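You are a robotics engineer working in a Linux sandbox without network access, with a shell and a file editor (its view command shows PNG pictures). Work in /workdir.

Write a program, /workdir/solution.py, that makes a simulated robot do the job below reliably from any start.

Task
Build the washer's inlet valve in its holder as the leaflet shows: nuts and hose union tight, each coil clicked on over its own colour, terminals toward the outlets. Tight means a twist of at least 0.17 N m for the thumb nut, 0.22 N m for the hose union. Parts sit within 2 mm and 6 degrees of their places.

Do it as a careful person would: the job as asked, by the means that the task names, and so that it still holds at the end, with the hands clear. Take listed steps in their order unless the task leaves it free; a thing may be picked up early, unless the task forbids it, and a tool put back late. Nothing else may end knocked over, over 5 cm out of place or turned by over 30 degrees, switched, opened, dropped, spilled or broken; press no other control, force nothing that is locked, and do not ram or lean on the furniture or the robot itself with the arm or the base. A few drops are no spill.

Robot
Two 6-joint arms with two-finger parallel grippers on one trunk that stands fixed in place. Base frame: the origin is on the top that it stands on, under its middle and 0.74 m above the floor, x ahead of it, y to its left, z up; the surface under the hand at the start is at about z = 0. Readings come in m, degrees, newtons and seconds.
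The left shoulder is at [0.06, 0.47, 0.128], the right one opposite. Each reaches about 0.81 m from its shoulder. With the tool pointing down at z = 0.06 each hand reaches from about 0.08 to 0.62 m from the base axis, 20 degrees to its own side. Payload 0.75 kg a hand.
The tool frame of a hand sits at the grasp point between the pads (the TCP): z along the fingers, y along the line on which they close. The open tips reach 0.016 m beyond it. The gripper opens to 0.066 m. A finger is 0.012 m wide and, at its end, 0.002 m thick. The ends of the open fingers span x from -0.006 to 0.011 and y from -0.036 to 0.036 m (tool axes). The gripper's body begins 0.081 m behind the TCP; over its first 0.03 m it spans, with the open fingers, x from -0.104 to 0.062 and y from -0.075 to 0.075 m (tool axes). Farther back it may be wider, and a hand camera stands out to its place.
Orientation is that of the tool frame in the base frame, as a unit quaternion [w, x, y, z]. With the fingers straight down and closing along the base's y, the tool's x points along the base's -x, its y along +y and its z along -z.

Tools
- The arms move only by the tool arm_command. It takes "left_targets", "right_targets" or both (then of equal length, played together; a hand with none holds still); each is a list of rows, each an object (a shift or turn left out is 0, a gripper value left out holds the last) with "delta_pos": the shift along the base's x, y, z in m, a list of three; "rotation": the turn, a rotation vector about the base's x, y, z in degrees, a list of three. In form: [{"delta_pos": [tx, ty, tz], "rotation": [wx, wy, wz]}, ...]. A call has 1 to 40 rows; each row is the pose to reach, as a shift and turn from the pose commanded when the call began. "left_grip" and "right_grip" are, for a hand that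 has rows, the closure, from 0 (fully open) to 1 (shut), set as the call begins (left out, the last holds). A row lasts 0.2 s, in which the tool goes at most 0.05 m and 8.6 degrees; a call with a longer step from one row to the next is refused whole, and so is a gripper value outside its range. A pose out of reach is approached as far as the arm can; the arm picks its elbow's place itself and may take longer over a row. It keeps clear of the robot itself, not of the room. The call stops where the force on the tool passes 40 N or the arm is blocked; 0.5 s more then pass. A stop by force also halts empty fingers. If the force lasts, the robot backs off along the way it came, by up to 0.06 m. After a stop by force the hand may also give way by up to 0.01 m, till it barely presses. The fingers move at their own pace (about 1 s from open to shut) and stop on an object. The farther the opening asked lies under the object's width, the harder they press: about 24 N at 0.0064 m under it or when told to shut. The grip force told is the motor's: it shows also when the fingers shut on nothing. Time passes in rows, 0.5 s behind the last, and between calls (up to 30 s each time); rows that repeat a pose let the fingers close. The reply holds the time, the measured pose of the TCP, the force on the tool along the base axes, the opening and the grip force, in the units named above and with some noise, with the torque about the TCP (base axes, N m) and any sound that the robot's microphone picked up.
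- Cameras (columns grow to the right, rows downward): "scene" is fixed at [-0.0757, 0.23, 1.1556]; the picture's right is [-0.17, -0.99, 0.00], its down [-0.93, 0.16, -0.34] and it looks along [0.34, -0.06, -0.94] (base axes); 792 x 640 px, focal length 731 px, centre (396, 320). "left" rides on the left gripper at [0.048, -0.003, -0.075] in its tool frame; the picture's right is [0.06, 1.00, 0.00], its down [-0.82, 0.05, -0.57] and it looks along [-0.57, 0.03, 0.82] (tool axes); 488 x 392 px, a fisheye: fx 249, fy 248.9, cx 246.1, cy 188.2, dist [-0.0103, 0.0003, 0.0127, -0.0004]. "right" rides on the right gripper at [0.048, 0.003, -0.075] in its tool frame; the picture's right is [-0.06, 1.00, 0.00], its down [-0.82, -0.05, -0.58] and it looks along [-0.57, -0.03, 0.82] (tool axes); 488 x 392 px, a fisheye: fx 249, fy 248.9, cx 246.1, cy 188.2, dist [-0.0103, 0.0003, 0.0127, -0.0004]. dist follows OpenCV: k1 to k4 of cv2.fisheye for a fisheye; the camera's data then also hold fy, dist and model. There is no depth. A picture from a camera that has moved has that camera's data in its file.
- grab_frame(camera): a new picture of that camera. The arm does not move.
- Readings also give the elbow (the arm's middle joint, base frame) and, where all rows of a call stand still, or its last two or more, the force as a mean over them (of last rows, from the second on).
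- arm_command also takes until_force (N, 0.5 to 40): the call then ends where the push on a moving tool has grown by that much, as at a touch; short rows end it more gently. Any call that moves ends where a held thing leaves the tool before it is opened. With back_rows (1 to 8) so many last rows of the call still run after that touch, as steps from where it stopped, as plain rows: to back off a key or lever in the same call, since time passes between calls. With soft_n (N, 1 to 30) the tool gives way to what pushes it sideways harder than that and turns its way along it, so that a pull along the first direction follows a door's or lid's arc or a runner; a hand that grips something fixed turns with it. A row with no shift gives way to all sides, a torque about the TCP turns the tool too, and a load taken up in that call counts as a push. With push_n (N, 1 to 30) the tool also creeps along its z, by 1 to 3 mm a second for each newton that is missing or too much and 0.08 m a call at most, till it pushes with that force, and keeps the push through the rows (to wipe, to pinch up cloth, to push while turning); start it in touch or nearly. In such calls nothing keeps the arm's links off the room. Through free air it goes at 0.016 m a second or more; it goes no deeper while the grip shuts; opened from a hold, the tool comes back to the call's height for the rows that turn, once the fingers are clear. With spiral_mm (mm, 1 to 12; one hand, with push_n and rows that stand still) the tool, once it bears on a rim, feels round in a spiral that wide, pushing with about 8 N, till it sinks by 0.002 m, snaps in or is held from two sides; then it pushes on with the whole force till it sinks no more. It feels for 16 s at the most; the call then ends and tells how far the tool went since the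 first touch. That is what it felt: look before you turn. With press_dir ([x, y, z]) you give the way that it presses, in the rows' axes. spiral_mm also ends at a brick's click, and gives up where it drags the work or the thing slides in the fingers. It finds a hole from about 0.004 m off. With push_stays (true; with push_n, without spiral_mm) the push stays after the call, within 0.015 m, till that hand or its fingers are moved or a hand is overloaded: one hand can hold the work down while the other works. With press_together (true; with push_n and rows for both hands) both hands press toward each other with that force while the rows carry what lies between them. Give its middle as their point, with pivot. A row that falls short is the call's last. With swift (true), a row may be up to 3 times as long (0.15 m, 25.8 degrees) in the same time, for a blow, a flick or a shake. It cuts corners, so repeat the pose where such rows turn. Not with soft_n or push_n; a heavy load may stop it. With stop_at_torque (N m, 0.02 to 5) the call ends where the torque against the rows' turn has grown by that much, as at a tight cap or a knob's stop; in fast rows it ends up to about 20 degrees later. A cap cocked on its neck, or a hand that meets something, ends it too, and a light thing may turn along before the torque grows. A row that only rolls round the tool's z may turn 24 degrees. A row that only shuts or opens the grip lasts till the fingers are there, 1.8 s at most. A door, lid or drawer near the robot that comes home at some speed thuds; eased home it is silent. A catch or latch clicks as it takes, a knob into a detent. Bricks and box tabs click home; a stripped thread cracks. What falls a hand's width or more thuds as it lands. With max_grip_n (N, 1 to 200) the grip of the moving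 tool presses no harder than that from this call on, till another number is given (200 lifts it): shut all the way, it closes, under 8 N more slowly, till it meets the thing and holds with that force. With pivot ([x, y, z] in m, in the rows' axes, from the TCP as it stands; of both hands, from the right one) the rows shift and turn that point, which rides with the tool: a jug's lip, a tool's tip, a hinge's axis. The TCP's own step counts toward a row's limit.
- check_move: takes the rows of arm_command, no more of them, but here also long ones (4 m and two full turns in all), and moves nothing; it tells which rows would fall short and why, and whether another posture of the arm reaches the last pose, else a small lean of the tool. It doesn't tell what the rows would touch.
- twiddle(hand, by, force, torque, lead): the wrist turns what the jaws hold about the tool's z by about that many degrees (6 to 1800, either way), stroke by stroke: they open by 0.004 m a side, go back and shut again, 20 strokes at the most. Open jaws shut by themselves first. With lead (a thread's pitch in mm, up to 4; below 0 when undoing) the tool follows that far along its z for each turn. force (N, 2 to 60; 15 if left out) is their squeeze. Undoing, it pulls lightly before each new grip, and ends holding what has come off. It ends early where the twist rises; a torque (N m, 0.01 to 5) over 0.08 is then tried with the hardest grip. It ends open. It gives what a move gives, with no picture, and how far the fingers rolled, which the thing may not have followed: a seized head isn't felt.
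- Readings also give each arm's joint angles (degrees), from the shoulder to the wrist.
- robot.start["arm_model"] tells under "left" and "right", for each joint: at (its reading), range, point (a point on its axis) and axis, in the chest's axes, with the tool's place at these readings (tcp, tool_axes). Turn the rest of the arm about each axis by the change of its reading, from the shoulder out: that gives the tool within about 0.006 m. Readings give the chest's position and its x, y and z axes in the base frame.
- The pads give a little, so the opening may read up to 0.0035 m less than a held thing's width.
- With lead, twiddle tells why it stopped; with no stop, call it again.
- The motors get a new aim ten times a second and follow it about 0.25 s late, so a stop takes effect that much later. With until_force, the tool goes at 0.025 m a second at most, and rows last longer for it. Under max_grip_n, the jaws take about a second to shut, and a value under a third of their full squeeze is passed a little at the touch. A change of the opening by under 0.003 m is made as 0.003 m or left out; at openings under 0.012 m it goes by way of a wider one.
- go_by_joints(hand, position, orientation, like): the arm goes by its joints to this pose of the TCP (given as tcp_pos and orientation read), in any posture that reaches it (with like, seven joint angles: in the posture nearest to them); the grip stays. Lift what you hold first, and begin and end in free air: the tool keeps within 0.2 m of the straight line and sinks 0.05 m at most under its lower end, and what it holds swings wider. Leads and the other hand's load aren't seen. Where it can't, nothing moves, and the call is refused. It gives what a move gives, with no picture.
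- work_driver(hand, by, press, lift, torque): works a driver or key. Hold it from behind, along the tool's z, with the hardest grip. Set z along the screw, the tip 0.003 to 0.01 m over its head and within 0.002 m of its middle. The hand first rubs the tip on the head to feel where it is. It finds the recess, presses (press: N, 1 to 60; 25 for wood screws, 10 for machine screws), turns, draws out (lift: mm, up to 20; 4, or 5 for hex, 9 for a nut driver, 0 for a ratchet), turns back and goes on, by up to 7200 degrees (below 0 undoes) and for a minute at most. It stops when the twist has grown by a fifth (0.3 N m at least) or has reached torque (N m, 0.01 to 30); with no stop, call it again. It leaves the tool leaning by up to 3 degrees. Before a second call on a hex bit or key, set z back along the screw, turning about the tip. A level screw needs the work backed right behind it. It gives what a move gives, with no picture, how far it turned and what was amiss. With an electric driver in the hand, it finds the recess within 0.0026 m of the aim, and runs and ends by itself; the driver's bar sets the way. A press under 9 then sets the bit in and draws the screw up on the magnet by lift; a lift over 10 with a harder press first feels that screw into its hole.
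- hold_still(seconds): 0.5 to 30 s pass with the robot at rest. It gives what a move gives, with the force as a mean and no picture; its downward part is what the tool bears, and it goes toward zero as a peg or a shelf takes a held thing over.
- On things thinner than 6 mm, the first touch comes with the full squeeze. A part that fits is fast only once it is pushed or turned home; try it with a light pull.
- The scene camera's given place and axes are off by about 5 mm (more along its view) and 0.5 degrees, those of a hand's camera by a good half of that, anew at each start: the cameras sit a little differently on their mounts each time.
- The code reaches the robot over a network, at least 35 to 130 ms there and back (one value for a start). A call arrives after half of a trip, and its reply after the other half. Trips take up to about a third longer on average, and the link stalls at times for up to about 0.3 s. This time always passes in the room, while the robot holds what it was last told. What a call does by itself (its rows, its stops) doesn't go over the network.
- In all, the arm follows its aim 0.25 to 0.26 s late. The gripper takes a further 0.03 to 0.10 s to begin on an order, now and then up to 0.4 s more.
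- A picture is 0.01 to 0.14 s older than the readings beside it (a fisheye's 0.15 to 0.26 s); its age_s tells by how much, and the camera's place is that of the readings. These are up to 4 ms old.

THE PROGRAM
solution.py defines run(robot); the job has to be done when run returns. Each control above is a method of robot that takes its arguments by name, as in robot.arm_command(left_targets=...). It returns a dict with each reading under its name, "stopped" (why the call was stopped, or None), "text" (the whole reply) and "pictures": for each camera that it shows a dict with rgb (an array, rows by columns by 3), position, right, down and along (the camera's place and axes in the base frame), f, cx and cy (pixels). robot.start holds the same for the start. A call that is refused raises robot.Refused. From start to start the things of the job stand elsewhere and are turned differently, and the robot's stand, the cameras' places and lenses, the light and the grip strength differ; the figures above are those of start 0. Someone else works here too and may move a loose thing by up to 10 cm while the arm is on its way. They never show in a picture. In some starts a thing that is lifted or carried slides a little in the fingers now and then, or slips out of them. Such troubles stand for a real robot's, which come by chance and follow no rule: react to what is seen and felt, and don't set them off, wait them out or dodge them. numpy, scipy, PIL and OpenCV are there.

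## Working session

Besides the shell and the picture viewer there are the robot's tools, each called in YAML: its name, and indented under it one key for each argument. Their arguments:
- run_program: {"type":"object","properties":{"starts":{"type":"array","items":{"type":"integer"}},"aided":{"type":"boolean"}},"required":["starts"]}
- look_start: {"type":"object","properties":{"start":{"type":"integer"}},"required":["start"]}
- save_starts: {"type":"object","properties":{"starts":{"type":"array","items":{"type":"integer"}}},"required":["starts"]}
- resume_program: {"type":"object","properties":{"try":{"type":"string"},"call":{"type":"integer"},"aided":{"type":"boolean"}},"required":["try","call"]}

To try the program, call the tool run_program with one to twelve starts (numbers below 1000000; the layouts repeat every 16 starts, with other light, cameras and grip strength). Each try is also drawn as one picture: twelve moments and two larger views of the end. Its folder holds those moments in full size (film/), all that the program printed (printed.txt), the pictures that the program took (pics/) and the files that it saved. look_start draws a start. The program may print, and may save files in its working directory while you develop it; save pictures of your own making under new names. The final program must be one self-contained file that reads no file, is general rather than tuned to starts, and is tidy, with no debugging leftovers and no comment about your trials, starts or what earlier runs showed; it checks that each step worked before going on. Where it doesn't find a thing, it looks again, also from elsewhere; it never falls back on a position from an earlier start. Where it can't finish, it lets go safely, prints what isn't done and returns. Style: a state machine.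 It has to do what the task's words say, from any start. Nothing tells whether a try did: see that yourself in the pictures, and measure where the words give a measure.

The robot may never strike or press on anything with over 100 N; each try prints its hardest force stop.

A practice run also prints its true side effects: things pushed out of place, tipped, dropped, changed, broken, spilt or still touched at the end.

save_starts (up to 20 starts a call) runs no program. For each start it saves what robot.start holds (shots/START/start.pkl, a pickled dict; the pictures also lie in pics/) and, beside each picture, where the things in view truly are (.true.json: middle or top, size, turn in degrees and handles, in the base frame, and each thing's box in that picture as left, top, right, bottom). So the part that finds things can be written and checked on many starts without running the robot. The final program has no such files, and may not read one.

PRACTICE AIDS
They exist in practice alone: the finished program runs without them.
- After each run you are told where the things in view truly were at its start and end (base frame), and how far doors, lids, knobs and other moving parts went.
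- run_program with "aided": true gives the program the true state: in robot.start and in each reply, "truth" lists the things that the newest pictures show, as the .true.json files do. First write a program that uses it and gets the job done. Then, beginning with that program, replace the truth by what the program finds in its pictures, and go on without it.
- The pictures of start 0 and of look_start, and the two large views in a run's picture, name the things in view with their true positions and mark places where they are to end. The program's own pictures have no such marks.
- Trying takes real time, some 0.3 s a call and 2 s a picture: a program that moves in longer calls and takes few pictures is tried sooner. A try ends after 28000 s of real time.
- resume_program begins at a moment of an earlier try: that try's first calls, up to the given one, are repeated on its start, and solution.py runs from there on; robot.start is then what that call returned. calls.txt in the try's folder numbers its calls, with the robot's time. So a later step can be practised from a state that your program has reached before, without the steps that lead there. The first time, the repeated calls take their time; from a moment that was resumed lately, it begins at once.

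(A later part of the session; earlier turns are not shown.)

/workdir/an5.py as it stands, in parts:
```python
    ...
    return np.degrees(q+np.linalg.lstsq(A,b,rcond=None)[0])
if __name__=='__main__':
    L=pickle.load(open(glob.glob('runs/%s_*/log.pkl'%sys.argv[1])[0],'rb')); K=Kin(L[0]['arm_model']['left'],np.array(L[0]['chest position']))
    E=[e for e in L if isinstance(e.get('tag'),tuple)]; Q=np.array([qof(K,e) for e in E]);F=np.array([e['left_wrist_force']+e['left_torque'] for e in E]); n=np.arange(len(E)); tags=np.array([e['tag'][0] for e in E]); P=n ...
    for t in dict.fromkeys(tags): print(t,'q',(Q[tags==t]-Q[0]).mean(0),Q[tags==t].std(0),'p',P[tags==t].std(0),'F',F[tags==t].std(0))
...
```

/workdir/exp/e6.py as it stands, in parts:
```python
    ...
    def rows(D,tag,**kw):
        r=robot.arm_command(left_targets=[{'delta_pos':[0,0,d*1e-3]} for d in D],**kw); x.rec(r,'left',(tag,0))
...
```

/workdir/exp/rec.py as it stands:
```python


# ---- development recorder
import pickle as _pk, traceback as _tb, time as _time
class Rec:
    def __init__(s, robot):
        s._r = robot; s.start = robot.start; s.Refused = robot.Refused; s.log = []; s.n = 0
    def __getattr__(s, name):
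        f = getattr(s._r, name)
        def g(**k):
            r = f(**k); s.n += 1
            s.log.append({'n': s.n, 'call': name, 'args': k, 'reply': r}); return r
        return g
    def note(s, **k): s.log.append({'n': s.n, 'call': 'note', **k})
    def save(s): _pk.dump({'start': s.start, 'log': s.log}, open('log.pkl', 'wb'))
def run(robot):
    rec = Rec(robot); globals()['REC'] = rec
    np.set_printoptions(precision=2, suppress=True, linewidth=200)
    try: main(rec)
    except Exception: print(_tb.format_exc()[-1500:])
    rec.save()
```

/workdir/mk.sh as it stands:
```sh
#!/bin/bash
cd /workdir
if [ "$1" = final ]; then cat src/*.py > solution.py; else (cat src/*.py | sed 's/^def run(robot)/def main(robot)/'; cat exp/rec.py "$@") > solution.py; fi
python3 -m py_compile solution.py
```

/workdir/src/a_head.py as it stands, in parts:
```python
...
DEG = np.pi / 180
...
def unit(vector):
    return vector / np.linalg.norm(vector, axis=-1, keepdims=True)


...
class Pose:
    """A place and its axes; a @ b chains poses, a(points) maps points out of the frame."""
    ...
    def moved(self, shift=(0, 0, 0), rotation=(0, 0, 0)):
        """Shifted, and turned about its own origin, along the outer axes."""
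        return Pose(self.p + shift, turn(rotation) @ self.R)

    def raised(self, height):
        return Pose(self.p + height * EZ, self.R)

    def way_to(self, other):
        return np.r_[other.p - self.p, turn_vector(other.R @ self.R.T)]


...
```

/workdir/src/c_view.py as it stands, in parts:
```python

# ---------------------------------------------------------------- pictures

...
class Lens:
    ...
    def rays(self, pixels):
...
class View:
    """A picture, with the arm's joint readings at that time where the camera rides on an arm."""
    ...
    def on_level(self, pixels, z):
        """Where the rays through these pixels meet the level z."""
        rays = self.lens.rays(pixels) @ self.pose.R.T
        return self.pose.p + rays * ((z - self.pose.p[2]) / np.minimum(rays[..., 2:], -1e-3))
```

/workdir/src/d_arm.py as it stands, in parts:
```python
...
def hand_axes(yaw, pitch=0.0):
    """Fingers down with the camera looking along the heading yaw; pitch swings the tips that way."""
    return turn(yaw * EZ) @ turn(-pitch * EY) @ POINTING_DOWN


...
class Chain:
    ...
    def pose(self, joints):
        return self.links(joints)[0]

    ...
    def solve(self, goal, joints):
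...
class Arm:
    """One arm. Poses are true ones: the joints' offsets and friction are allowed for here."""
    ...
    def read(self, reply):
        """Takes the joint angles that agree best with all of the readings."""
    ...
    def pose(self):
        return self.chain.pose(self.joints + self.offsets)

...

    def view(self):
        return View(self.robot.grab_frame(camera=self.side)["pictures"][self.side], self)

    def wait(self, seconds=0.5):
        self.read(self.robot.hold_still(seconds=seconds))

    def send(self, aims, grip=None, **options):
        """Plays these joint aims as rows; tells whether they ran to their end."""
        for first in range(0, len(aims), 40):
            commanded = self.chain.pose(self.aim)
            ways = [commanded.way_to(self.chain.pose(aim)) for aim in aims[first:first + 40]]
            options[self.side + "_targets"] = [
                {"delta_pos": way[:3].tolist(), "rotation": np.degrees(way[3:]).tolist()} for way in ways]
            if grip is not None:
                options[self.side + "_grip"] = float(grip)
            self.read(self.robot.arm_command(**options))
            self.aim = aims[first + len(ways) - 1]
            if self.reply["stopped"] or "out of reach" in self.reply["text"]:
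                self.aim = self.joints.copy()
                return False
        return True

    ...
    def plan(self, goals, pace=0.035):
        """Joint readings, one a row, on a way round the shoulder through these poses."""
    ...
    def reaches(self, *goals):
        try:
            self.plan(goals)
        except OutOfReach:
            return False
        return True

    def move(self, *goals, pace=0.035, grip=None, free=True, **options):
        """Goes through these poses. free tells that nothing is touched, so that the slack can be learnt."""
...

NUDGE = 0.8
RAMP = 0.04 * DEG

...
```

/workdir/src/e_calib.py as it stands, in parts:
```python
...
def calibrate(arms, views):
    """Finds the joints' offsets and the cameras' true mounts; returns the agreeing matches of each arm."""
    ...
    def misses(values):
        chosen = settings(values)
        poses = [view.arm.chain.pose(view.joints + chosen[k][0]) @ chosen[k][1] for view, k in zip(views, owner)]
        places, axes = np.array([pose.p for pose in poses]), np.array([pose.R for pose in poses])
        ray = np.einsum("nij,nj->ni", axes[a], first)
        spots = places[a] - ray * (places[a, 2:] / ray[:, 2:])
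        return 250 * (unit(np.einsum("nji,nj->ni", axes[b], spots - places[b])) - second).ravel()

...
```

View /workdir/start0/pics/000_scene.png

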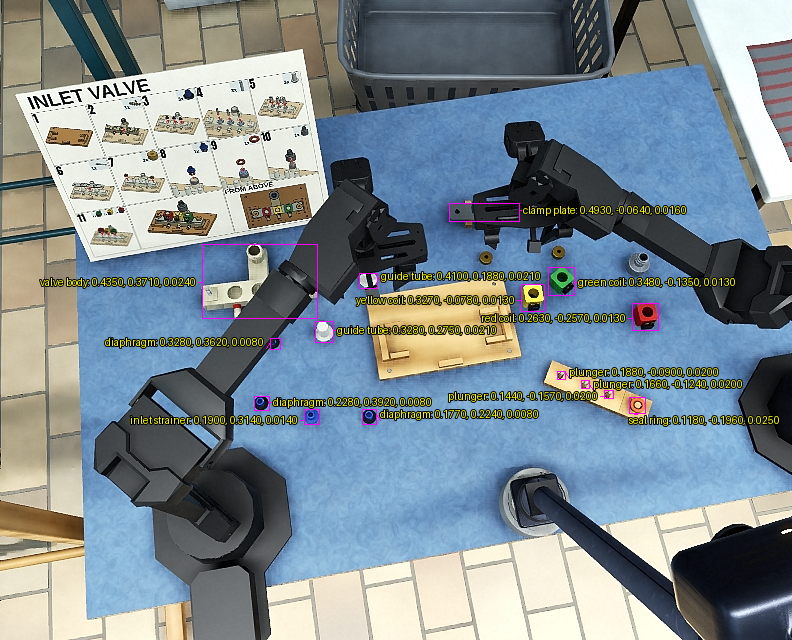

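```bash
cd /workdir && cat > off.py <<'EOF'
# offline helpers: replay logs with the src code
import sys,pickle,glob,time,json
for f in sorted(glob.glob('/workdir/src/[a-y]_*.py')): exec(compile(open(f).read(),f,'exec'))
np.set_printoptions(precision=2,suppress=True,linewidth=200)
class Fake:
    def __init__(s,start): s.start=start
def load(run):
    d=pickle.load(open(glob.glob(f'/workdir/runs/{run}*/log.pkl')[0],'rb')); return d['start'],d['log']
def replay(run):
    """arms and the list of (n, view, following notes)"""
    start,log=load(run); r=Fake(start); arms={s:Arm(r,s) for s in('left','right')}; out=[]
    for e in log:
        if e['call']=='note':
            if out: out[-1].notes.append(e)
            continue
        rep=e['reply']
        if 'left_tcp_pos' in rep:
            for a in arms.values(): a.read(rep)
        if e['call']=='grab_frame':
            c=e['args']['camera']; v=View(rep['pictures'][c],arms.get(c)); v.n=e['n']; v.notes=[]; v.pic=rep['pictures'][c]; v.read_joints=arms[c].joints.copy() if c in arms else None; out.append(v)
    return arms,out,log
EOF
cat > t.py <<'EOF'
from off import *
arms,V,log=replay('009_start5')
for v in V[:26]:
    print(v.n,v.arm.side,v.pic.get('age_s'),np.degrees(v.joints-v.read_joints),[n.get('p') for n in v.notes])
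print(V[0].pic.keys(), V[0].pic['f'],V[0].pic['fy'],V[0].pic['dist'],V[0].pic['cx'],V[0].pic['cy'])
print(V[20].pic['f'],V[20].pic['fy'],V[20].pic['dist'],V[20].pic['cx'],V[20].pic['cy'])
arms,V,log=replay('009_start11')
print(V[0].pic['f'],V[0].pic['fy'],V[0].pic['dist'],V[0].pic['cx'],V[0].pic['cy'])
print([e for e in log if e['call']=='arm_command'][3]['reply']['text'])
print([e for e in log if e['call']=='grab_frame'][3]['reply']['text'])
EOF
python3 t.py
```

```text
3 left 0.219 [-0.01  0.03 -0.03  0.   -0.04  0.  ] [(0.28, 0.08, 0.16, 0, 0)]
5 left 0.228 [ 0.02 -0.02  0.05 -0.02 -0.17  0.  ] [(0.24, 0.2, 0.14, -60, -10)]
7 left 0.203 [-0.06  0.07  0.01  0.02 -0.05 -0.09] [(0.25, 0.33, 0.13, 0, 0)]
9 left 0.223 [ 0.04 -0.02  0.    0.05 -0.18 -0.07] [(0.24, 0.3, 0.11, -90, 10)]
11 left 0.198 [ 0.02  0.04  0.03 -0.12 -0.09  0.13] [(0.16, 0.25, 0.1, -30, 15)]
13 left 0.197 [ 0.   -0.01  0.02 -0.12 -0.19 -0.05] [(0.1, 0.24, 0.13, -90, 0)]
15 left 0.204 [-0.01 -0.02 -0.02 -0.01 -0.24 -0.06] [(0.12, 0.24, 0.11, -150, 0)]
17 left 0.208 [-0.07  0.01  0.03  0.2  -0.05 -0.17] [(0.2, 0.2, 0.1, 60, 0)]
19 left 0.227 [-0.03  0.06 -0.02  0.01 -0.07 -0.1 ] [(0.24, 0.25, 0.1, 10, -20)]
21 left 0.223 [-0.03  0.02  0.02  0.03 -0.17 -0.05] [(0.27, 0.4, 0.11, -50, 0)]
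23 left 0.198 [-0.03 -0.01  0.05 -0.04 -0.15  0.02] [(0.36, 0.05, 0.1, -40, 10)]
25 left 0.206 [-0.01 -0.07  0.08 -0.02 -0.31 -0.07] [(0.3, -0.02, 0.12, -110, 0)]
27 left 0.205 [-0.02  0.06 -0.08  0.05 -0.   -0.03] [(0.36, 0.0, 0.08, 20, 0)]
30 right 0.222 [ 0.    0.   -0.01  0.    0.02  0.04] [(0.3, -0.25, 0.15, 0, 0)]
32 right 0.253 [-0.04  0.11 -0.11  0.02  0.12 -0.02] [(0.42, -0.2, 0.13, 40, 10)]
34 right 0.226 [-0.01  0.02 -0.04 -0.    0.03  0.02] [(0.4, -0.08, 0.11, 0, 0)]
36 right 0.246 [-0.09  0.09 -0.11  0.16  0.24 -0.19] [(0.36, -0.02, 0.1, 70, 25)]
38 right 0.244 [-0.07  0.23 -0.34  0.06  0.34  0.04] [(0.3, -0.1, 0.13, 110, 0)]
40 right 0.231 [ 0.01  0.03 -0.    0.02 -0.07  0.07] [(0.2, -0.1, 0.11, 0, 0)]
42 right 0.241 [-0.15  0.11 -0.11  0.12  0.23 -0.18] [(0.14, -0.18, 0.13, 90, 0)]
44 right 0.248 [-0.06  0.26 -0.22 -0.11  0.24 -0.  ] [(0.2, -0.2, 0.1, 150, 0)]
46 right 0.228 [ 0.13  0.03 -0.06 -0.13  0.03  0.18] [(0.25, -0.18, 0.1, -50, 0)]
48 right 0.248 [-0.04  0.15 -0.13  0.    0.1   0.02] [(0.3, -0.2, 0.1, 20, -20)]
50 right 0.224 [-0.17  0.09 -0.07  0.2   0.22 -0.25] [(0.27, -0.1, 0.1, 70, 25)]
52 right 0.23 [-0.03  0.18 -0.19 -0.02  0.27 -0.01] [(0.3, -0.2, 0.11, 90, 0), None]
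55 left 0.209 [-0.04  0.    0.    0.02 -0.01 -0.03] [None]
dict_keys(['position', 'right', 'down', 'along', 'f', 'cx', 'cy', 'fy', 'dist', 'model', 'age_s', 'rgb']) 249.0 248.9 [-0.01  0.    0.01 -0.  ] 246.1 188.2
249.0 248.9 [-0.01  0.    0.01 -0.  ] 246.1 188.2
249.0 248.9 [-0.01  0.    0.01 -0.  ] 246.1 188.2
time_s: 12.7
left_tcp_pos: [0.2484, 0.3279, 0.1338]
left_orientation: [0.008, -0.003, 1.0, -0.009]
left_wrist_force: [1.4, -0.9, 1.8]
left_torque: [0.02, 0.06, -0.02]
left_opening: 0.0659
left_grasp_force: 0.1
left_joint angles: [36.8, -21.2, 0.0, 129.9, 0.3, 70.0, 36.9]
left_elbow: [0.0181, 0.5021, 0.4289]
right_tcp_pos: [0.2995, -0.3008, 0.2018]
right_orientation: [0.0, 0.0, 1.0, 0.004]
right_wrist_force: [1.0, 0.7, 0.0]
right_torque: [-0.09, 0.04, -0.01]
right_opening: 0.0659
right_grasp_force: 0.1
right_joint angles: [34.9, -12.3, 0.0, 108.5, 0.4, 83.6, 34.8]
right_elbow: [0.0548, -0.473, 0.434]
left joints allow a turn about the tool's z of: [210.0, -130.0]
chest position: [0.0, 0.0, 0.1279]
chest axes: [[1.0, 0.0, 0.0], [0.0, 1.0, 0.0], [0.0, 0.0, 1.0]]
taken
```

```bash
cd /workdir && cat > ba.py <<'EOF'
from off import *
from scipy.optimize._numdiff import approx_derivative
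def freeba(views,rows,lens=False):
    n=len(views); a,b=rows[:,:2].T.astype(int); P0=[v.pose for v in views]; sides=np.array([v.arm.side=='right' for v in views]).astype(int)
    import copy
    def f(x):
        ps=[p.moved(y[:3],y[3:]) for p,y in zip(P0,x[:6*n].reshape(n,6))]
        pl=np.array([p.p for p in ps]);ax=np.array([p.R for p in ps])
        r1=np.zeros((len(rows),3));r2=r1.copy()
        for s in(0,1):
            L=copy.copy(views[0].lens); y=x[6*n+5*s:6*n+5*s+5]*lens; L.focal=L.focal*(1+y[0])*[1,1+y[4]]; L.centre=L.centre+y[1:3]*250; L.dist=[L.dist[0]+y[3]]+L.dist[1:]
            r1[sides[a]==s]=L.rays(rows[sides[a]==s,2:4]); r2[sides[b]==s]=L.rays(rows[sides[b]==s,4:6])
        ray=np.einsum('nij,nj->ni',ax[a],r1); sp=pl[a]-ray*(pl[a,2:]/ray[:,2:])
        return 250*(unit(np.einsum('nji,nj->ni',ax[b],sp-pl[b]))-r2).ravel()
    x=np.zeros(6*n+10); sp=np.r_[np.tile([.01]*3+[.1]*3,n),[.05]*10]
    for s in (2,1,.5,.4,.3,.3):
        m=f(x); J=approx_derivative(f,x,method='2-point',abs_step=1e-7); e=np.linalg.norm(m.reshape(-1,3),axis=1); W=J.T/np.repeat(1+(e/s)**2,3)
        x-=np.linalg.solve(W@J+np.diag(sp**-2),W@m+x/sp**2)
    print('free BA med %.3f'%np.median(e),'lens',x[6*n:]*[100,250,250,100,100,100,250,250,100,100])
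    return [p.moved(y[:3],y[3:]) for p,y in zip(P0,x[:6*n].reshape(n,6))],x[:6*n].reshape(n,6),np.bincount(np.r_[a[e<1],b[e<1]],minlength=n)
if __name__=='__main__':
  for run in sys.argv[1:]:
    arms,V,log=replay(run); V=[v for v in V if any(n.get('kind')=='cal' for n in v.notes)]
    A=list(arms.values()); calibrate(A,V); vals,size,rows=calibrate.info; print(run,np.median(size))
    freeba(V,rows); P,x,c=freeba(V,rows,True)
    for v,y,k in zip(V,x,c): print(v.n,k,y[:3]*1000,np.degrees(y[3:]))
EOF
python3 ba.py 009_start5 009_start11
```

```text
009_start5 0.6101393052312496
free BA med 0.169 lens [0. 0. 0. 0. 0. 0. 0. 0. 0. 0.]
free BA med 0.165 lens [ 0.06  0.28 -0.45 -0.1  -0.09  0.56  0.15  0.31 -0.32  0.1 ]
3 35 [-0.69 -0.25  0.16] [ 0.31 -0.08 -0.09]
5 70 [-0.25 -0.69  0.77] [ 0.33 -0.22 -0.08]
7 64 [-0.05 -0.53  1.2 ] [ 0.24 -0.11 -0.01]
9 105 [-0.12 -0.22  1.08] [ 0.31 -0.38  0.03]
11 113 [-0.55  0.06  0.58] [ 0.37 -0.06 -0.1 ]
13 111 [-0.58 -0.06  0.38] [ 0.33 -0.18  0.02]
15 102 [-0.57  0.41  0.27] [ 0.12 -0.31 -0.01]
17 109 [0.18 0.22 0.46] [ 0.01 -0.08  0.02]
19 158 [0.05 0.07 1.16] [ 0.32  0.12 -0.07]
21 29 [1.36 0.19 1.36] [ 0.02 -0.57 -0.05]
23 45 [-0.08 -0.13  0.1 ] [ 0.24 -0.22 -0.14]
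25 52 [-1.   -0.72 -0.12] [ 0.38 -0.27 -0.1 ]
27 63 [ 0.13  0.43 -1.41] [ 0.28  0.13 -0.22]
30 69 [-0.64  0.94 -0.89] [ 0.24 -0.05  0.03]
32 76 [-1.02 -1.06 -1.31] [ 0.7   0.13 -0.02]
34 61 [-0.31  0.56 -0.4 ] [ 0.26  0.04 -0.14]
36 44 [ 0.12 -0.39 -0.7 ] [ 0.37  0.24 -0.04]
38 53 [ 0.99 -1.02 -0.59] [0.2  0.29 0.02]
40 62 [-0.03  0.17  0.77] [0.12 0.12 0.07]
42 84 [1.05 0.06 0.2 ] [0.35 0.28 0.02]
44 122 [ 1.38  0.58 -0.04] [0.22 0.38 0.07]
46 118 [ 0.3   0.96 -0.16] [ 0.07  0.15 -0.06]
48 126 [-0.28  0.31 -0.06] [ 0.39  0.18 -0.06]
50 70 [ 0.17  0.34 -0.12] [0.08 0.25 0.  ]
52 93 [ 0.43 -0.23 -0.57] [ 0.4   0.24 -0.05]
009_start11 0.36886132734093025
free BA med 0.175 lens [0. 0. 0. 0. 0. 0. 0. 0. 0. 0.]
free BA med 0.171 lens [ 0.19  0.67  0.45 -0.11  0.02  0.21  0.72  0.24 -0.07 -0.04]
3 98 [-0.57  0.58  0.1 ] [ 0.08 -0.23 -0.04]
5 74 [-0.08  0.07 -0.12] [ 0.02 -0.39 -0.04]
7 31 [ 0.75 -0.01  0.23] [ 0.12 -0.04 -0.01]
9 48 [ 0.06 -0.13 -0.05] [-0.11 -0.32  0.12]
11 87 [ 0.09  0.08 -0.31] [ 0.05 -0.31  0.03]
13 42 [-0.78 -0.18 -0.69] [-0.03 -0.45 -0.  ]
15 78 [ 0.65  0.08 -0.23] [-0.19 -0.18  0.07]
17 110 [ 0.07  0.68 -0.02] [-0.   -0.01 -0.02]
19 79 [ 0.54 -0.38 -0.08] [ 0.26 -0.08  0.01]
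21 29 [-0.25  0.13 -0.05] [-0.06 -0.36  0.18]
23 168 [-0.27  0.31  0.21] [ 0.04 -0.31 -0.05]
25 73 [-0.08  0.38  0.22] [-0.09 -0.14 -0.12]
27 222 [-0.46  0.19  0.24] [ 0.1  -0.18 -0.1 ]
30 74 [-0.21  0.43 -0.62] [ 0.18 -0.15  0.08]
32 127 [-0.38 -0.02 -0.41] [ 0.29 -0.    0.07]
34 121 [-0.39  0.04 -0.09] [ 0.13 -0.1  -0.  ]
36 115 [ 0.14 -0.63 -0.02] [0.19 0.04 0.09]
38 89 [ 0.1  -0.51 -0.12] [0.07 0.22 0.07]
40 56 [ 0.08 -0.14  0.39] [0.24 0.   0.16]
42 36 [-0.27 -0.25 -0.09] [0.13 0.01 0.03]
44 91 [ 0.16 -0.34 -0.14] [0.06 0.18 0.05]
46 100 [0.43 0.29 0.46] [ 0.07 -0.04  0.1 ]
48 120 [ 0.17  0.09 -0.1 ] [0.18 0.04 0.03]
50 152 [ 0.19 -0.6   0.09] [0.2  0.15 0.19]
52 90 [ 0.32 -0.17  0.05] [0.16 0.12 0.11]
```

```bash
cd /workdir && python3 - <<'EOF'
import re
s=open('src/d_arm.py').read()
s=s.replace('''    def view(self):
        return View(''','''    def view(self):
        """A picture of the hand's camera, taken once the arm has come to rest."""
        self.wait()
        return View(''')
s=s.replace('NUDGE = 0.8\nRAMP = 0.04 * DEG','NUDGE = 0.5\nRAMP = 0.07 * DEG')
open('src/d_arm.py','w').write(s)
EOF
cat > t.py <<'EOF'
from off import *
st=pickle.load(open('shots/0/start.pkl','rb'))
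v=View(st['pictures']['scene'])
for px,z in(((486,258),.008),((558,252),.008),((640,262),.02),((533,296),.02),((561,280),.02),((646,316),.02)): print(v.on_level(np.array(px),z)*1000)
for t in json.load(open('shots/0/pics/000_scene.true.json'))['things']: print(t['name'],t['centre'],t['yaw'])
EOF
python3 t.py; cat exp/e3.py
```

```text
[422.57 -13.39   8.  ]
[ 412.55 -138.51    8.  ]
[ 365.46 -267.65   20.  ]
[335.65 -73.57  20.  ]
[ 355.96 -126.91   20.  ]
[ 269.04 -249.73   20.  ]
valve body [0.435, 0.371, 0.024] -92.0
diaphragm [0.177, 0.224, 0.008] -85.0
plunger [0.188, -0.09, 0.02] -123.0
guide tube [0.41, 0.188, 0.021] -79.0
diaphragm [0.328, 0.362, 0.008] -112.0
plunger [0.166, -0.124, 0.02] -123.0
guide tube [0.328, 0.275, 0.021] -99.0
diaphragm [0.228, 0.392, 0.008] -93.0
plunger [0.144, -0.157, 0.02] -123.0
guide tube [0.329, 0.426, 0.021] -105.0
clamp plate [0.493, -0.064, 0.016] -100.0
inlet strainer [0.19, 0.314, 0.014] -122.0
seal ring [0.118, -0.196, 0.025] -123.0
red coil [0.263, -0.257, 0.013] -93.0
yellow coil [0.327, -0.078, 0.013] -94.0
green coil [0.348, -0.135, 0.013] -60.0
CAM=np.array([0.048,0,-0.075])
def run(robot):
    x=X(robot)
    rng=np.random.default_rng(1)
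    def view(h,tgt,pitch,yaw,dist,tag,zmin=0.075,roll=0):
        R=RV(0,0,yaw)@RV(0,-pitch,0)@RV(roll,0,0)@DOWN
        ray=R@np.array([-0.33,0,0.94])
        p=np.array(tgt)-ray*dist-R@CAM
        if p[2]<zmin: p=p-ray*(zmin-p[2])/-ray[2]
        x.go(h,p,R,hold=2); x.pic(h,tag)
    x.go('right',[0.3,-0.3,0.22])
    H=[0.285,0.08,0.01]
    for pitch,yaw,d in [(0,0,.25),(0,0,.16),(-15,0,.18),(-15,-40,.18),(0,-40,.16),(25,-40,.18),(25,0,.18),(0,30,.16),(0,-80,.18),(25,-80,.18),(-10,-120,.18),(0,-60,.22)]:
        view('left',H,pitch,yaw,d,'holder')
    for dy in (-.08,.08):
        for pitch,yaw in [(0,0),(-15,-30),(25,-30),(0,-80)]:
            view('left',[H[0],H[1]+dy,0.01],pitch,yaw,0.12,'holder',zmin=0.06)
    x.go('left',[0.3,0.3,0.15])
    for pitch,yaw,d in [(0,0,.2),(0,0,.13),(-15,0,.13),(20,0,.14),(35,0,.14),(0,-40,.14),(20,-40,.14),(20,30,.14),(0,30,.14),(0,-75,.15),(20,-75,.15)]:
        view('left',[0.425,0.371,0.025],pitch,yaw,d,'body')
    for t,tag in [([0.328,0.275,0.02],'tube'),([0.177,0.224,0.008],'dia'),([0.19,0.314,0.014],'strainer')]:
        for pitch,yaw in [(0,0),(-18,-30),(0,-60),(25,-60),(40,-60),(25,-30)]:
            view('left',t,pitch,yaw,0.11,tag,zmin=0.065 if tag=='tube' else 0.05)
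    x.go('left',[0.3,0.33,0.2])
    for pitch,yaw,d in [(0,0,.25),(0,0,.16),(-15,0,.18),(-15,40,.18),(0,40,.16),(25,40,.18),(0,-30,.16),(0,80,.18),(25,80,.18),(0,60,.22)]:
        view('right',H,pitch,yaw,d,'holder')
    for t,tag in [([0.493,-0.064,0.016],'plate'),([0.39,-0.14,0.005],'nut'),([0.348,-0.135,0.013],'coil'),([0.355,-0.28,0.015],'union'),([0.166,-0.124,0.02],'plunger'),([0.118,-0.196,0.025],'seal')]:
        for pitch,yaw in [(0,0),(-18,30),(0,60),(25,60),(40,50),(25,20)]:
            view('right',t,pitch,yaw,0.11,tag,zmin=0.055)
    x.go('right',[0.3,-0.3,0.2])
    for h in ('left','right'):
        for g in (0.2,0.4,0.6,0.8,1.0):
            x.go(h,x.cmd[h][0],grip=g,hold=5); x.pic(h,'grip')
    x.pic('scene')
    x.save()
```

```bash
cd /workdir && cat > exp/e8.py <<'EOF'
def main(robot):
    L,R=Arm(robot,'left'),Arm(robot,'right')
    def P(x,y,z,yaw=0,pitch=0): return Pose((x,y,z),hand_axes(yaw*DEG,pitch*DEG))
    def look(a,*p):
        a.move(P(*p)); a.view(); robot.note(kind='cal',side=a.side,p=p)
    def close(a,t,tag,specs,zmin):
        for pitch,yaw,d in specs:
            Rm=hand_axes(yaw*DEG,pitch*DEG); ray=Rm@np.array([-.42,0,.9]); p=np.array(t)-ray*d-Rm@np.array([.048,0,-.075])
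            if p[2]<zmin: p=p-ray*(zmin-p[2])/-ray[2]
            g=Pose(p,Rm)
            if not a.reaches(g): print('skip',tag,pitch,yaw); continue
            a.move(g); a.view(); robot.note(kind='close',tag=tag)
        a.move(a.pose.raised(.04))
    R.move(P(.3,-.3,.2)); L.read(R.reply)
    for p in [(.28,.08,.16,0,0),(.24,.2,.14,-60,-10),(.25,.33,.13,0,0),(.24,.3,.11,-90,10),(.16,.25,.1,-30,15),(.1,.24,.13,-90,0),(.12,.24,.11,-150,0),(.2,.2,.1,60,0),(.24,.25,.1,10,-20),(.27,.4,.11,-50,0),(.36,.05,.1,-40,10),(.3,-.02,.12,-110,0),(.36,.0,.08,20,0)]:
        look(L,*p)
    S=[(0,0,.11),(-18,-30,.11),(0,-60,.11),(25,-60,.11),(40,-60,.11),(25,-10,.11),(0,-120,.11)]
    for dy in(-.085,0,.085): close(L,(.295,.076+dy,.01),'holder',[(0,0,.13),(-15,-30,.13),(25,-40,.13),(0,-90,.13),(0,-140,.13)],.055)
    L.move(P(.3,.3,.15))
    close(L,(.425,.371,.025),'body',[(0,0,.2),(0,0,.14),(-15,0,.14),(20,0,.14),(35,0,.14),(0,-40,.14),(20,-40,.14),(20,30,.14),(0,-75,.15)],.08)
    close(L,(.328,.275,.02),'tube',S,.07); close(L,(.177,.224,.008),'dia',S,.04); close(L,(.19,.314,.014),'strainer',S,.055)
    L.move(P(.22,.36,.2)); R.read(L.reply)
    for p in [(.3,-.25,.15,0,0),(.42,-.2,.13,40,10),(.4,-.08,.11,0,0),(.36,-.02,.1,70,25),(.3,-.1,.13,110,0),(.2,-.1,.11,0,0),(.14,-.18,.13,90,0),(.2,-.2,.1,150,0),(.25,-.18,.1,-50,0),(.3,-.2,.1,20,-20),(.27,-.1,.1,70,25),(.3,-.2,.11,90,0)]:
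        look(R,*p)
    S=[(0,0,.11),(-18,30,.11),(0,60,.11),(25,60,.11),(40,50,.11),(25,10,.11),(0,120,.11)]
    close(R,(.493,-.064,.016),'plate',[(15,0,.18),(25,0,.13),(25,40,.13),(40,40,.13),(25,70,.13),(10,20,.13)],.05)
    close(R,(.405,-.145,.005),'nut',S,.055); close(R,(.415,-.019,.005),'nut2',[(20,20,.1),(25,60,.1),(40,50,.1),(10,0,.1)],.04)
    close(R,(.358,-.274,.018),'union',S,.065); close(R,(.263,-.257,.013),'coil',S+[(30,0,.11),(10,-40,.11)],.055)
    close(R,(.166,-.124,.025),'plunger',S,.06); close(R,(.118,-.196,.025),'seal',S,.06)
    R.move(P(.25,-.33,.2)); L.read(R.reply)
    L.move(P(.28,.076,.07,0,0))
    for g in (0,.25,.5,.75,1.):
        L.send([L.aim]*7,g); L.view(); robot.note(kind='grip',side='left')
    robot.grab_frame(camera='scene')
EOF
./mk.sh exp/e8.py
```

```text
(no output)
```

run_program:
  starts: [0]

```text
start 0: the program ran to its end; ended at 288 s after 174 calls; force stops 0; side effects: none; picture: runs/010_start0/film.png
truly, at the start (base frame, m): valve body middle [0.435, 0.371, 0.024], turned -92.0 degrees; diaphragm middle [0.177, 0.224, 0.008], turned -85.0 degrees; plunger middle [0.188, -0.09, 0.02], turned -123.0 degrees; guide tube middle [0.41, 0.188, 0.021], turned -79.0 degrees; diaphragm middle [0.328, 0.362, 0.008], turned -112.0 degrees; plunger middle [0.166, -0.124, 0.02], turned -123.0 degrees; guide tube middle [0.328, 0.275, 0.021], turned -99.0 degrees; diaphragm middle [0.228, 0.392, 0.008], turned -93.0 degrees; plunger middle [0.144, -0.157, 0.02], turned -123.0 degrees; guide tube middle [0.329, 0.426, 0.021], turned -105.0 degrees; clamp plate middle [0.493, -0.064, 0.016], turned -100.0 degrees; inlet strainer middle [0.19, 0.314, 0.014], turned -122.0 degrees; seal ring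 middle [0.118, -0.196, 0.025], turned -123.0 degrees; red coil middle [0.263, -0.257, 0.013], turned -93.0 degrees; yellow coil middle [0.327, -0.078, 0.013], turned -94.0 degrees; green coil middle [0.348, -0.135, 0.013], turned -60.0 degrees
truly, at the end (base frame, m): valve body middle [0.435, 0.371, 0.024], turned -92.0 degrees; diaphragm middle [0.177, 0.224, 0.008], turned -85.0 degrees; plunger middle [0.188, -0.09, 0.02], turned -123.0 degrees; guide tube middle [0.41, 0.188, 0.021], turned -79.0 degrees; diaphragm middle [0.328, 0.362, 0.008], turned -112.0 degrees; plunger middle [0.166, -0.124, 0.02], turned -123.0 degrees; guide tube middle [0.328, 0.275, 0.021], turned -99.0 degrees; diaphragm middle [0.228, 0.392, 0.008], turned -93.0 degrees; plunger middle [0.144, -0.157, 0.02], turned -123.0 degrees; guide tube middle [0.329, 0.426, 0.021], turned -105.0 degrees; clamp plate middle [0.493, -0.064, 0.016], turned -100.0 degrees; inlet strainer middle [0.19, 0.314, 0.014], turned -122.0 degrees; seal ring middle [0.118, -0.196, 0.025], turned -123.0 degrees; red coil middle [0.263, -0.257, 0.013], turned -93.0 degrees; yellow coil middle [0.327, -0.078, 0.013], turned -94.0 degrees; green coil middle [0.348, -0.135, 0.013], turned -60.0 degrees
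Traceback (most recent call last):
  File "solution.py", line 595, in run
    try: main(rec)
         ~~~~^^^^^
  File "solution.py", line 618, in main
    close(L,(.328,.275,.02),'tube',S,.07); close(L,(.177,.224,.008),'dia',S,.04); close(L,(.19,.314,.014),'strainer',S,.055)
                                                                                  ~~~~~^^^^^^^^^^^^^^^^^^^^^^^^^^^^^^^^^^^^^
  File "solution.py", line 609, in close
    a.move(g); a.view(); robot.note(kind='close',tag=tag)
    ~~~~~~^^^
  File "solution.py", line 425, in move
    raise Trouble("the %s arm was stopped: %s" % (self.side, self.reply["stopped"]))
<run_path>.Trouble: the left arm was stopped: None
```

```bash
cd /workdir && cat > t.py <<'EOF'
from off import *
st,log=load('010')
e=[e for e in log if e['call']=='arm_command'][-1]; print(e['reply']['text']); print(e['args'])
print(np.array(st['arm_model']['left']['range']))
EOF
python3 t.py
```

```text
time_s: 288.0
left_tcp_pos: [0.1694, 0.3503, 0.056]
left_orientation: [0.218, 0.483, 0.837, -0.133]
left_wrist_force: [2.3, -3.2, -0.2]
left_torque: [0.0, -0.2, 0.03]
left_opening: 0.066
left_grasp_force: 0.1
left_joint angles: [28.1, -52.2, 0.0, 167.7, 24.1, 41.6, -46.8]
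left_elbow: [-0.117, 0.5639, 0.359]
left hand out of reach, approached as far as the arm can: row 2 (row 2: the arm would meet the robot's body; short by 0.012 m and 4.0 degrees)
right_tcp_pos: [0.2979, -0.3013, 0.207]
right_orientation: [0.002, 0.001, 1.0, 0.005]
right_wrist_force: [-0.3, 0.1, -0.4]
right_torque: [-0.03, 0.01, 0.0]
right_opening: 0.066
right_grasp_force: 0.0
right_joint angles: [35.1, -12.9, 0.0, 108.1, 0.4, 84.3, 35.1]
right_elbow: [0.0528, -0.475, 0.434]
left joints allow a turn about the tool's z of: [0.0, 0.0]
chest position: [0.0001, -0.0, 0.1282]
chest axes: [[1.0, 0.0, 0.0], [0.0, 1.0, 0.0], [0.0, 0.0, 1.0]]
{'left_targets': [{'delta_pos': [-0.0068499849716322225, 0.011124248788330182, -0.0019733150220375695], 'rotation': [-4.133989707556469, -1.7568696223019231, 0.29861313416872176]}, {'delta_pos': [-0.012537084157105888, 0.020898805838649004, -0.003850452749068034], 'rotation': [-8.057752992839182, -3.693456024189389, 0.5969718116769264]}, {'delta_pos': [-0.01848623490931986, 0.029278713037483806, -0.007113549986134338], 'rotation': [-9.939836506690272, -3.6655607842135405, 0.9911742224774557]}, {'delta_pos': [-0.01976003478310176, 0.02991788765096709, -0.006671435346795818], 'rotation': [-11.45009292227656, -4.599264612701488, 0.9724055097422432]}, {'delta_pos': [-0.019851813358285064, 0.029732060109639302, -0.006110771697067363], 'rotation': [-12.167251610442062, -5.219721214540829, 0.9361125163336358]}, {'delta_pos': [-0.019851813358285064, 0.029732060109639302, -0.006110771697067363], 'rotation': [-12.167251610442062, -5.219721214540829, 0.9361125163336358]}, {'delta_pos': [-0.01872559433491225, 0.030630097155801783, -0.005453703226243889], 'rotation': [-11.910807716116635, -5.0167836654797595, 1.0479777887047421]}]}
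[[-175.  175.]
 [-104.   70.]
 [   0.    0.]
 [   2.  178.]
 [-175.  175.]
 [-105.  126.]
 [-175.  175.]]
```

```bash
cd /workdir && python3 - <<'EOF'
s=open('exp/e8.py').read()
a=s.index("    R.move(P(.3,-.3,.2)); L.read"); b=s.index("    L.move(P(.22,.36,.2)); R.read")
s=s[:a]+s[b:]
s=s.replace("if not a.reaches(g): print","if not a.reaches(g) or a.plan([g])[-1][2]>155*DEG: print")
s+='''    L.move(P(.25,.3,.15))
    for r in (.1,.12,.14,.16,.18,.2):
      for az,hd,pitch in ((-60,-60,0),(-60,0,0),(-60,-150,0),(-60,-60,-15),(0,0,0),(-100,-100,0),(-60,120,0)):
        g=P(.06+r*np.cos(az*DEG),.47+r*np.sin(az*DEG),.012,hd,pitch); w=L.chain.pose(L.aim).way_to(g)
        rep=robot.check_move(left_targets=[{'delta_pos':w[:3].tolist(),'rotation':np.degrees(w[3:]).tolist()}])
        try: q=np.degrees(L.chain.solve(g,np.radians([az+90,-30,150,0,60,0])))
        except Exception: q=None
        print(r,az,hd,pitch,q,rep['text'][:110].replace('\\n',' '))
'''
open('exp/e9.py','w').write(s)
EOF
./mk.sh exp/e9.py
```

```text
(no output)
```

run_program:
  starts: [0]

```text
start 0: the program ran to its end; ended at 329 s after 240 calls; force stops 0; side effects: none; picture: runs/011_start0/film.png
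truly, at the start (base frame, m): valve body middle [0.435, 0.371, 0.024], turned -92.0 degrees; diaphragm middle [0.177, 0.224, 0.008], turned -85.0 degrees; plunger middle [0.188, -0.09, 0.02], turned -123.0 degrees; guide tube middle [0.41, 0.188, 0.021], turned -79.0 degrees; diaphragm middle [0.328, 0.362, 0.008], turned -112.0 degrees; plunger middle [0.166, -0.124, 0.02], turned -123.0 degrees; guide tube middle [0.328, 0.275, 0.021], turned -99.0 degrees; diaphragm middle [0.228, 0.392, 0.008], turned -93.0 degrees; plunger middle [0.144, -0.157, 0.02], turned -123.0 degrees; guide tube middle [0.329, 0.426, 0.021], turned -105.0 degrees; clamp plate middle [0.493, -0.064, 0.016], turned -100.0 degrees; inlet strainer middle [0.19, 0.314, 0.014], turned -122.0 degrees; seal ring middle [0.118, -0.196, 0.025], turned -123.0 degrees; red coil middle [0.263, -0.257, 0.013], turned -93.0 degrees; yellow coil middle [0.327, -0.078, 0.013], turned -94.0 degrees; green coil middle [0.348, -0.135, 0.013], turned -60.0 degrees
truly, at the end (base frame, m): valve body middle [0.435, 0.371, 0.024], turned -92.0 degrees; diaphragm middle [0.177, 0.224, 0.008], turned -85.0 degrees; plunger middle [0.188, -0.09, 0.02], turned -123.0 degrees; guide tube middle [0.41, 0.188, 0.021], turned -79.0 degrees; diaphragm middle [0.328, 0.362, 0.008], turned -112.0 degrees; plunger middle [0.166, -0.124, 0.02], turned -123.0 degrees; guide tube middle [0.328, 0.275, 0.021], turned -99.0 degrees; diaphragm middle [0.228, 0.392, 0.008], turned -93.0 degrees; plunger middle [0.144, -0.157, 0.02], turned -123.0 degrees; guide tube middle [0.329, 0.426, 0.021], turned -105.0 degrees; clamp plate middle [0.493, -0.064, 0.016], turned -100.0 degrees; inlet strainer middle [0.19, 0.314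, 0.014], turned -122.0 degrees; seal ring middle [0.118, -0.196, 0.025], turned -123.0 degrees; red coil middle [0.263, -0.257, 0.013], turned -93.0 degrees; yellow coil middle [0.327, -0.078, 0.013], turned -94.0 degrees; green coil middle [0.348, -0.135, 0.013], turned -60.0 degrees
.23  -0.01] every row is in reach
0.14 0 0 0 [  0.03 -24.42 160.     0.    44.47  -0.02] left hand would fall short: row 1 (row 1: the arm would meet the robot's body; short by 0.012 m and 0.0 degree
0.14 -100 -100 0 [100.07 -24.39 159.98   0.    44.46   0.02] left hand would fall short: row 1 (row 1: the arm would meet the robot's body; short by 0.017 m and 7.0 degree
0.14 -60 120 0 [ 60.02 -24.49 160.05  -0.    44.39 179.97] left hand would fall short: row 1 (row 1: the arm would meet the robot's body; short by 0.01 m and 7.0 degrees
0.16 -60 -60 0 [ 60.06 -19.65 156.55   0.    43.14   0.  ] every row is in reach
0.16 -60 0 0 [ 60.   -19.65 156.55   0.06  43.12  59.9 ] every row is in reach
0.16 -60 -150 0 [ 60.1  -19.69 156.58  -0.07  43.11 -89.91] every row is in reach
0.16 -60 -60 -15 [ 60.04  -7.91 147.58   0.01  55.38  -0.02] every row is in reach
0.16 0 0 0 [  0.03 -19.66 156.56   0.    43.15  -0.03] every row is in reach
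0.16 -100 -100 0 [100.06 -19.63 156.54   0.    43.14   0.01] every row is in reach
0.16 -60 120 0 [ 60.02 -19.72 156.6   -0.    43.07 179.97] left hand would fall short: row 1 (row 1: joint 6 at its end (1 is at the shoulder); short by 0.007 m and 4.0 
0.18 -60 -60 0 [ 60.05 -15.37 152.97   0.    42.44  -0.  ] every row is in reach
0.18 -60 0 0 [ 60.   -15.37 152.98   0.06  42.42  59.9 ] every row is in reach
0.18 -60 -150 0 [ 60.09 -15.41 153.01  -0.07  42.4  -89.92] every row is in reach
0.18 -60 -60 -15 [ 60.04  -4.5  143.7    0.01  55.85  -0.02] every row is in reach
0.18 0 0 0 [  0.02 -15.38 152.98   0.    42.44  -0.03] every row is in reach
0.18 -100 -100 0 [100.06 -15.35 152.96   0.    42.44   0.  ] every row is in reach
0.18 -60 120 0 [ 60.02 -15.43 153.03  -0.    42.35 179.97] left hand would fall short: row 1 (row 1: joint 6 at its end (1 is at the shoulder); short by 0.006 m and 4.0 
0.2 -60 -60 0 [ 60.05 -11.45 149.28   0.    42.21  -0.01] every row is in reach
0.2 -60 0 0 [ 60.   -11.46 149.29   0.06  42.19  59.9 ] every row is in reach
0.2 -60 -150 0 [ 60.08 -11.49 149.32  -0.07  42.17 -89.92] every row is in reach
0.2 -60 -60 -15 [ 60.04  -1.26 139.73   0.01  56.58  -0.02] every row is in reach
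0.2 0 0 0 [  0.02 -11.46 149.29   0.    42.21  -0.03] every row is in reach
0.2 -100 -100 0 [100.05 -11.44 149.27   0.    42.21  -0.  ] every row is in reach
0.2 -60 120 0 [ 60.02 -11.51 149.34  -0.    42.12 179.96] left hand would fall short: row 1 (row 1: joint 6 at its end (1 is at the shoulder); short by 0.006 m and 4.0
```

```bash
cd /workdir && head -24 runs/011_start0/printed.txt | cut -c1-150; cat > t.py <<'EOF'
from ba import *
for s in range(16):
    T=json.load(open(f'shots/{s}/pics/000_scene.true.json'))['things']
    st=pickle.load(open(f'shots/{s}/start.pkl','rb'))
    rl=sorted((round(np.hypot(t['centre'][0]-.06,t['centre'][1]-.47),3),t['name'][:4]) for t in T if t['name'] in('diaphragm','guide tube','inlet strainer','valve body'))
    rr=sorted((round(np.hypot(t['centre'][0]-.06,t['centre'][1]+.47),3),t['name'][:4]) for t in T if t['name'] not in('diaphragm','guide tube','inlet strainer','valve body'))
    print(s,[(float(a),b) for a,b in rl[:2]+rl[-1:]],[(float(a),b) for a,b in rr[:1]+rr[-2:]],st['chest position'])
A={};Vs=[]
a1,V1,_=replay('010');a2,V2,_=replay('011')
V1=[v for v in V1 if v.arm and v.notes and v.notes[0]['kind']!='grip']; V2=[v for v in V2 if v.arm and v.notes and v.notes[0]['kind']!='grip']
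L,R=a1['left'],a2['right']
print(np.degrees(np.abs([v.joints-v.read_joints for v in V1+V2])).mean(0))
V=V1+V2
calibrate([L,R],V); vals,size,rows=calibrate.info; print(len(V),len(rows),np.median(size))
for v in vals.reshape(2,12): print(np.degrees(v[:6]),v[6:9]*1000,np.degrees(v[9:]))
pickle.dump((vals,rows),open('cal10.pkl','wb'))
EOF
python3 t.py
```

```text
skip coil 40 50
skip seal 40 50
0.1 -60 -60 0 [ 60.09 -36.11 166.38   0.    49.77   0.04] left hand would fall short: row 1 (row 1: the arm would meet the robot's body; short by 0.05
0.1 -60 0 0 [ 60.   -36.12 166.39   0.05  49.75  59.91] left hand would fall short: row 1 (row 1: the arm would meet the robot's body; short by 0.06 m
0.1 -60 -150 0 [ 60.15 -36.18 166.41  -0.06  49.76 -89.86] left hand would fall short: row 1 (row 1: the arm would meet the robot's body; short by 0.0
0.1 -60 -60 -15 [ 60.06 -19.82 158.63   0.02  56.23  -0.  ] left hand would fall short: row 1 (row 1: the arm would meet the robot's body; short by 0.
0.1 0 0 0 [  0.04 -36.12 166.39  -0.    49.78  -0.01] left hand would fall short: row 1 (row 1: the arm would meet the robot's body; short by 0.069 m 
0.1 -100 -100 0 [100.1  -36.08 166.37   0.    49.76   0.05] left hand would fall short: row 1 (row 1: the arm would meet the robot's body; short by 0.
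0.1 -60 120 0 [ 60.03 -36.22 166.43  -0.    49.74 179.98] left hand would fall short: row 1 (row 1: the arm would meet the robot's body; short by 0.05
0.12 -60 -60 0 [ 60.08 -29.82 163.29   0.    46.58   0.02] left hand would fall short: row 1 (row 1: the arm would meet the robot's body; short by 0.0
0.12 -60 0 0 [ 60.   -29.83 163.29   0.06  46.56  59.91] left hand would fall short: row 1 (row 1: the arm would meet the robot's body; short by 0.042
0.12 -60 -150 0 [ 60.13 -29.89 163.32  -0.06  46.56 -89.88] left hand would fall short: row 1 (row 1: the arm would meet the robot's body; short by 0.
0.12 -60 -60 -15 [ 60.05 -15.48 155.05   0.02  55.48  -0.01] left hand would fall short: row 1 (row 1: the arm would meet the robot's body; short by 0
0.12 0 0 0 [  0.04 -29.84 163.29   0.    46.59  -0.02] left hand would fall short: row 1 (row 1: the arm would meet the robot's body; short by 0.044 m
0.12 -100 -100 0 [100.08 -29.81 163.28   0.    46.57   0.03] left hand would fall short: row 1 (row 1: the arm would meet the robot's body; short by 0
0.12 -60 120 0 [ 60.03 -29.92 163.34  -0.    46.53 179.97] left hand would fall short: row 1 (row 1: the arm would meet the robot's body; short by 0.0
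0.14 -60 -60 0 [ 60.07 -24.41 159.99   0.    44.46   0.01] left hand would fall short: row 1 (row 1: the arm would meet the robot's body; short by 0.0
0.14 -60 0 0 [ 60.   -24.42 160.     0.06  44.44  59.9 ] left hand would fall short: row 1 (row 1: the arm would meet the robot's body; short by 0.009
0.14 -60 -150 0 [ 60.11 -24.47 160.03  -0.07  44.43 -89.9 ] left hand would fall short: row 1 (row 1: the arm would meet the robot's body; short by 0.
0.14 -60 -60 -15 [ 60.05 -11.55 151.36   0.01  55.23  -0.01] every row is in reach
0.14 0 0 0 [  0.03 -24.42 160.     0.    44.47  -0.02] left hand would fall short: row 1 (row 1: the arm would meet the robot's body; short by 0.012 m
0.14 -100 -100 0 [100.07 -24.39 159.98   0.    44.46   0.02] left hand would fall short: row 1 (row 1: the arm would meet the robot's body; short by 0
0.14 -60 120 0 [ 60.02 -24.49 160.05  -0.    44.39 179.97] left hand would fall short: row 1 (row 1: the arm would meet the robot's body; short by 0.0
0.16 -60 -60 0 [ 60.06 -19.65 156.55   0.    43.14   0.  ] every row is in reach
0 [(0.185, 'diap'), (0.203, 'inle'), (0.449, 'guid')] [(0.28, 'seal'), (0.474, 'yell'), (0.594, 'clam')] [0.0001, -0.0, 0.1282]
1 [(0.134, 'diap'), (0.158, 'inle'), (0.433, 'valv')] [(0.286, 'seal'), (0.441, 'yell'), (0.566, 'clam')] [-0.0, -0.0001, 0.1281]
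2 [(0.155, 'inle'), (0.16, 'diap'), (0.454, 'guid')] [(0.275, 'seal'), (0.467, 'yell'), (0.619, 'clam')] [-0.0, 0.0, 0.128]
3 [(0.158, 'inle'), (0.218, 'guid'), (0.391, 'valv')] [(0.288, 'seal'), (0.447, 'yell'), (0.47, 'clam')] [0.0, -0.0001, 0.128]
4 [(0.191, 'guid'), (0.211, 'guid'), (0.434, 'guid')] [(0.242, 'seal'), (0.419, 'yell'), (0.546, 'clam')] [0.0, -0.0001, 0.128]
5 [(0.198, 'diap'), (0.2, 'guid'), (0.442, 'guid')] [(0.349, 'red '), (0.467, 'plun'), (0.572, 'clam')] [-0.0, 0.0001, 0.128]
6 [(0.179, 'inle'), (0.208, 'guid'), (0.327, 'valv')] [(0.217, 'seal'), (0.421, 'yell'), (0.589, 'clam')] [-0.0, -0.0002, 0.1279]
7 [(0.13, 'inle'), (0.156, 'diap'), (0.38, 'valv')] [(0.303, 'red '), (0.428, 'yell'), (0.517, 'clam')] [-0.0, -0.0001, 0.128]
8 [(0.131, 'inle'), (0.241, 'diap'), (0.445, 'valv')] [(0.305, 'seal'), (0.471, 'yell'), (0.616, 'clam')] [-0.0, -0.0, 0.128]
9 [(0.155, 'inle'), (0.186, 'diap'), (0.4, 'valv')] [(0.334, 'red '), (0.467, 'plun'), (0.62, 'clam')] [0.0001, -0.0, 0.1279]
10 [(0.153, 'inle'), (0.159, 'guid'), (0.396, 'guid')] [(0.228, 'seal'), (0.495, 'clam'), (0.521, 'yell')] [0.0001, -0.0001, 0.1281]
11 [(0.155, 'diap'), (0.186, 'inle'), (0.418, 'guid')] [(0.194, 'seal'), (0.321, 'yell'), (0.342, 'clam')] [0.0, 0.0, 0.1279]
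12 [(0.179, 'inle'), (0.219, 'diap'), (0.476, 'guid')] [(0.301, 'seal'), (0.426, 'yell'), (0.586, 'clam')] [-0.0001, -0.0001, 0.1282]
13 [(0.14, 'inle'), (0.178, 'diap'), (0.377, 'valv')] [(0.274, 'seal'), (0.465, 'yell'), (0.55, 'clam')] [0.0001, -0.0001, 0.1279]
14 [(0.152, 'inle'), (0.154, 'diap'), (0.33, 'guid')] [(0.257, 'seal'), (0.412, 'yell'), (0.526, 'clam')] [0.0001, -0.0, 0.1281]
15 [(0.168, 'guid'), (0.179, 'diap'), (0.399, 'valv')] [(0.311, 'red '), (0.462, 'gree'), (0.622, 'clam')] [-0.0002, 0.0002, 0.128]
[0.05 0.05 0.07 0.07 0.04 0.08]
112 3738 0.511113709759792
[-1.07 -0.4   0.1   2.11  0.09 -1.13] [-3.35  1.78  0.71] [-0.17 -0.22  0.03]
[ 0.48 -0.1   0.08 -1.   -1.49  3.91] [-3.   -1.49  3.61] [ 0.03 -0.09  0.27]
```

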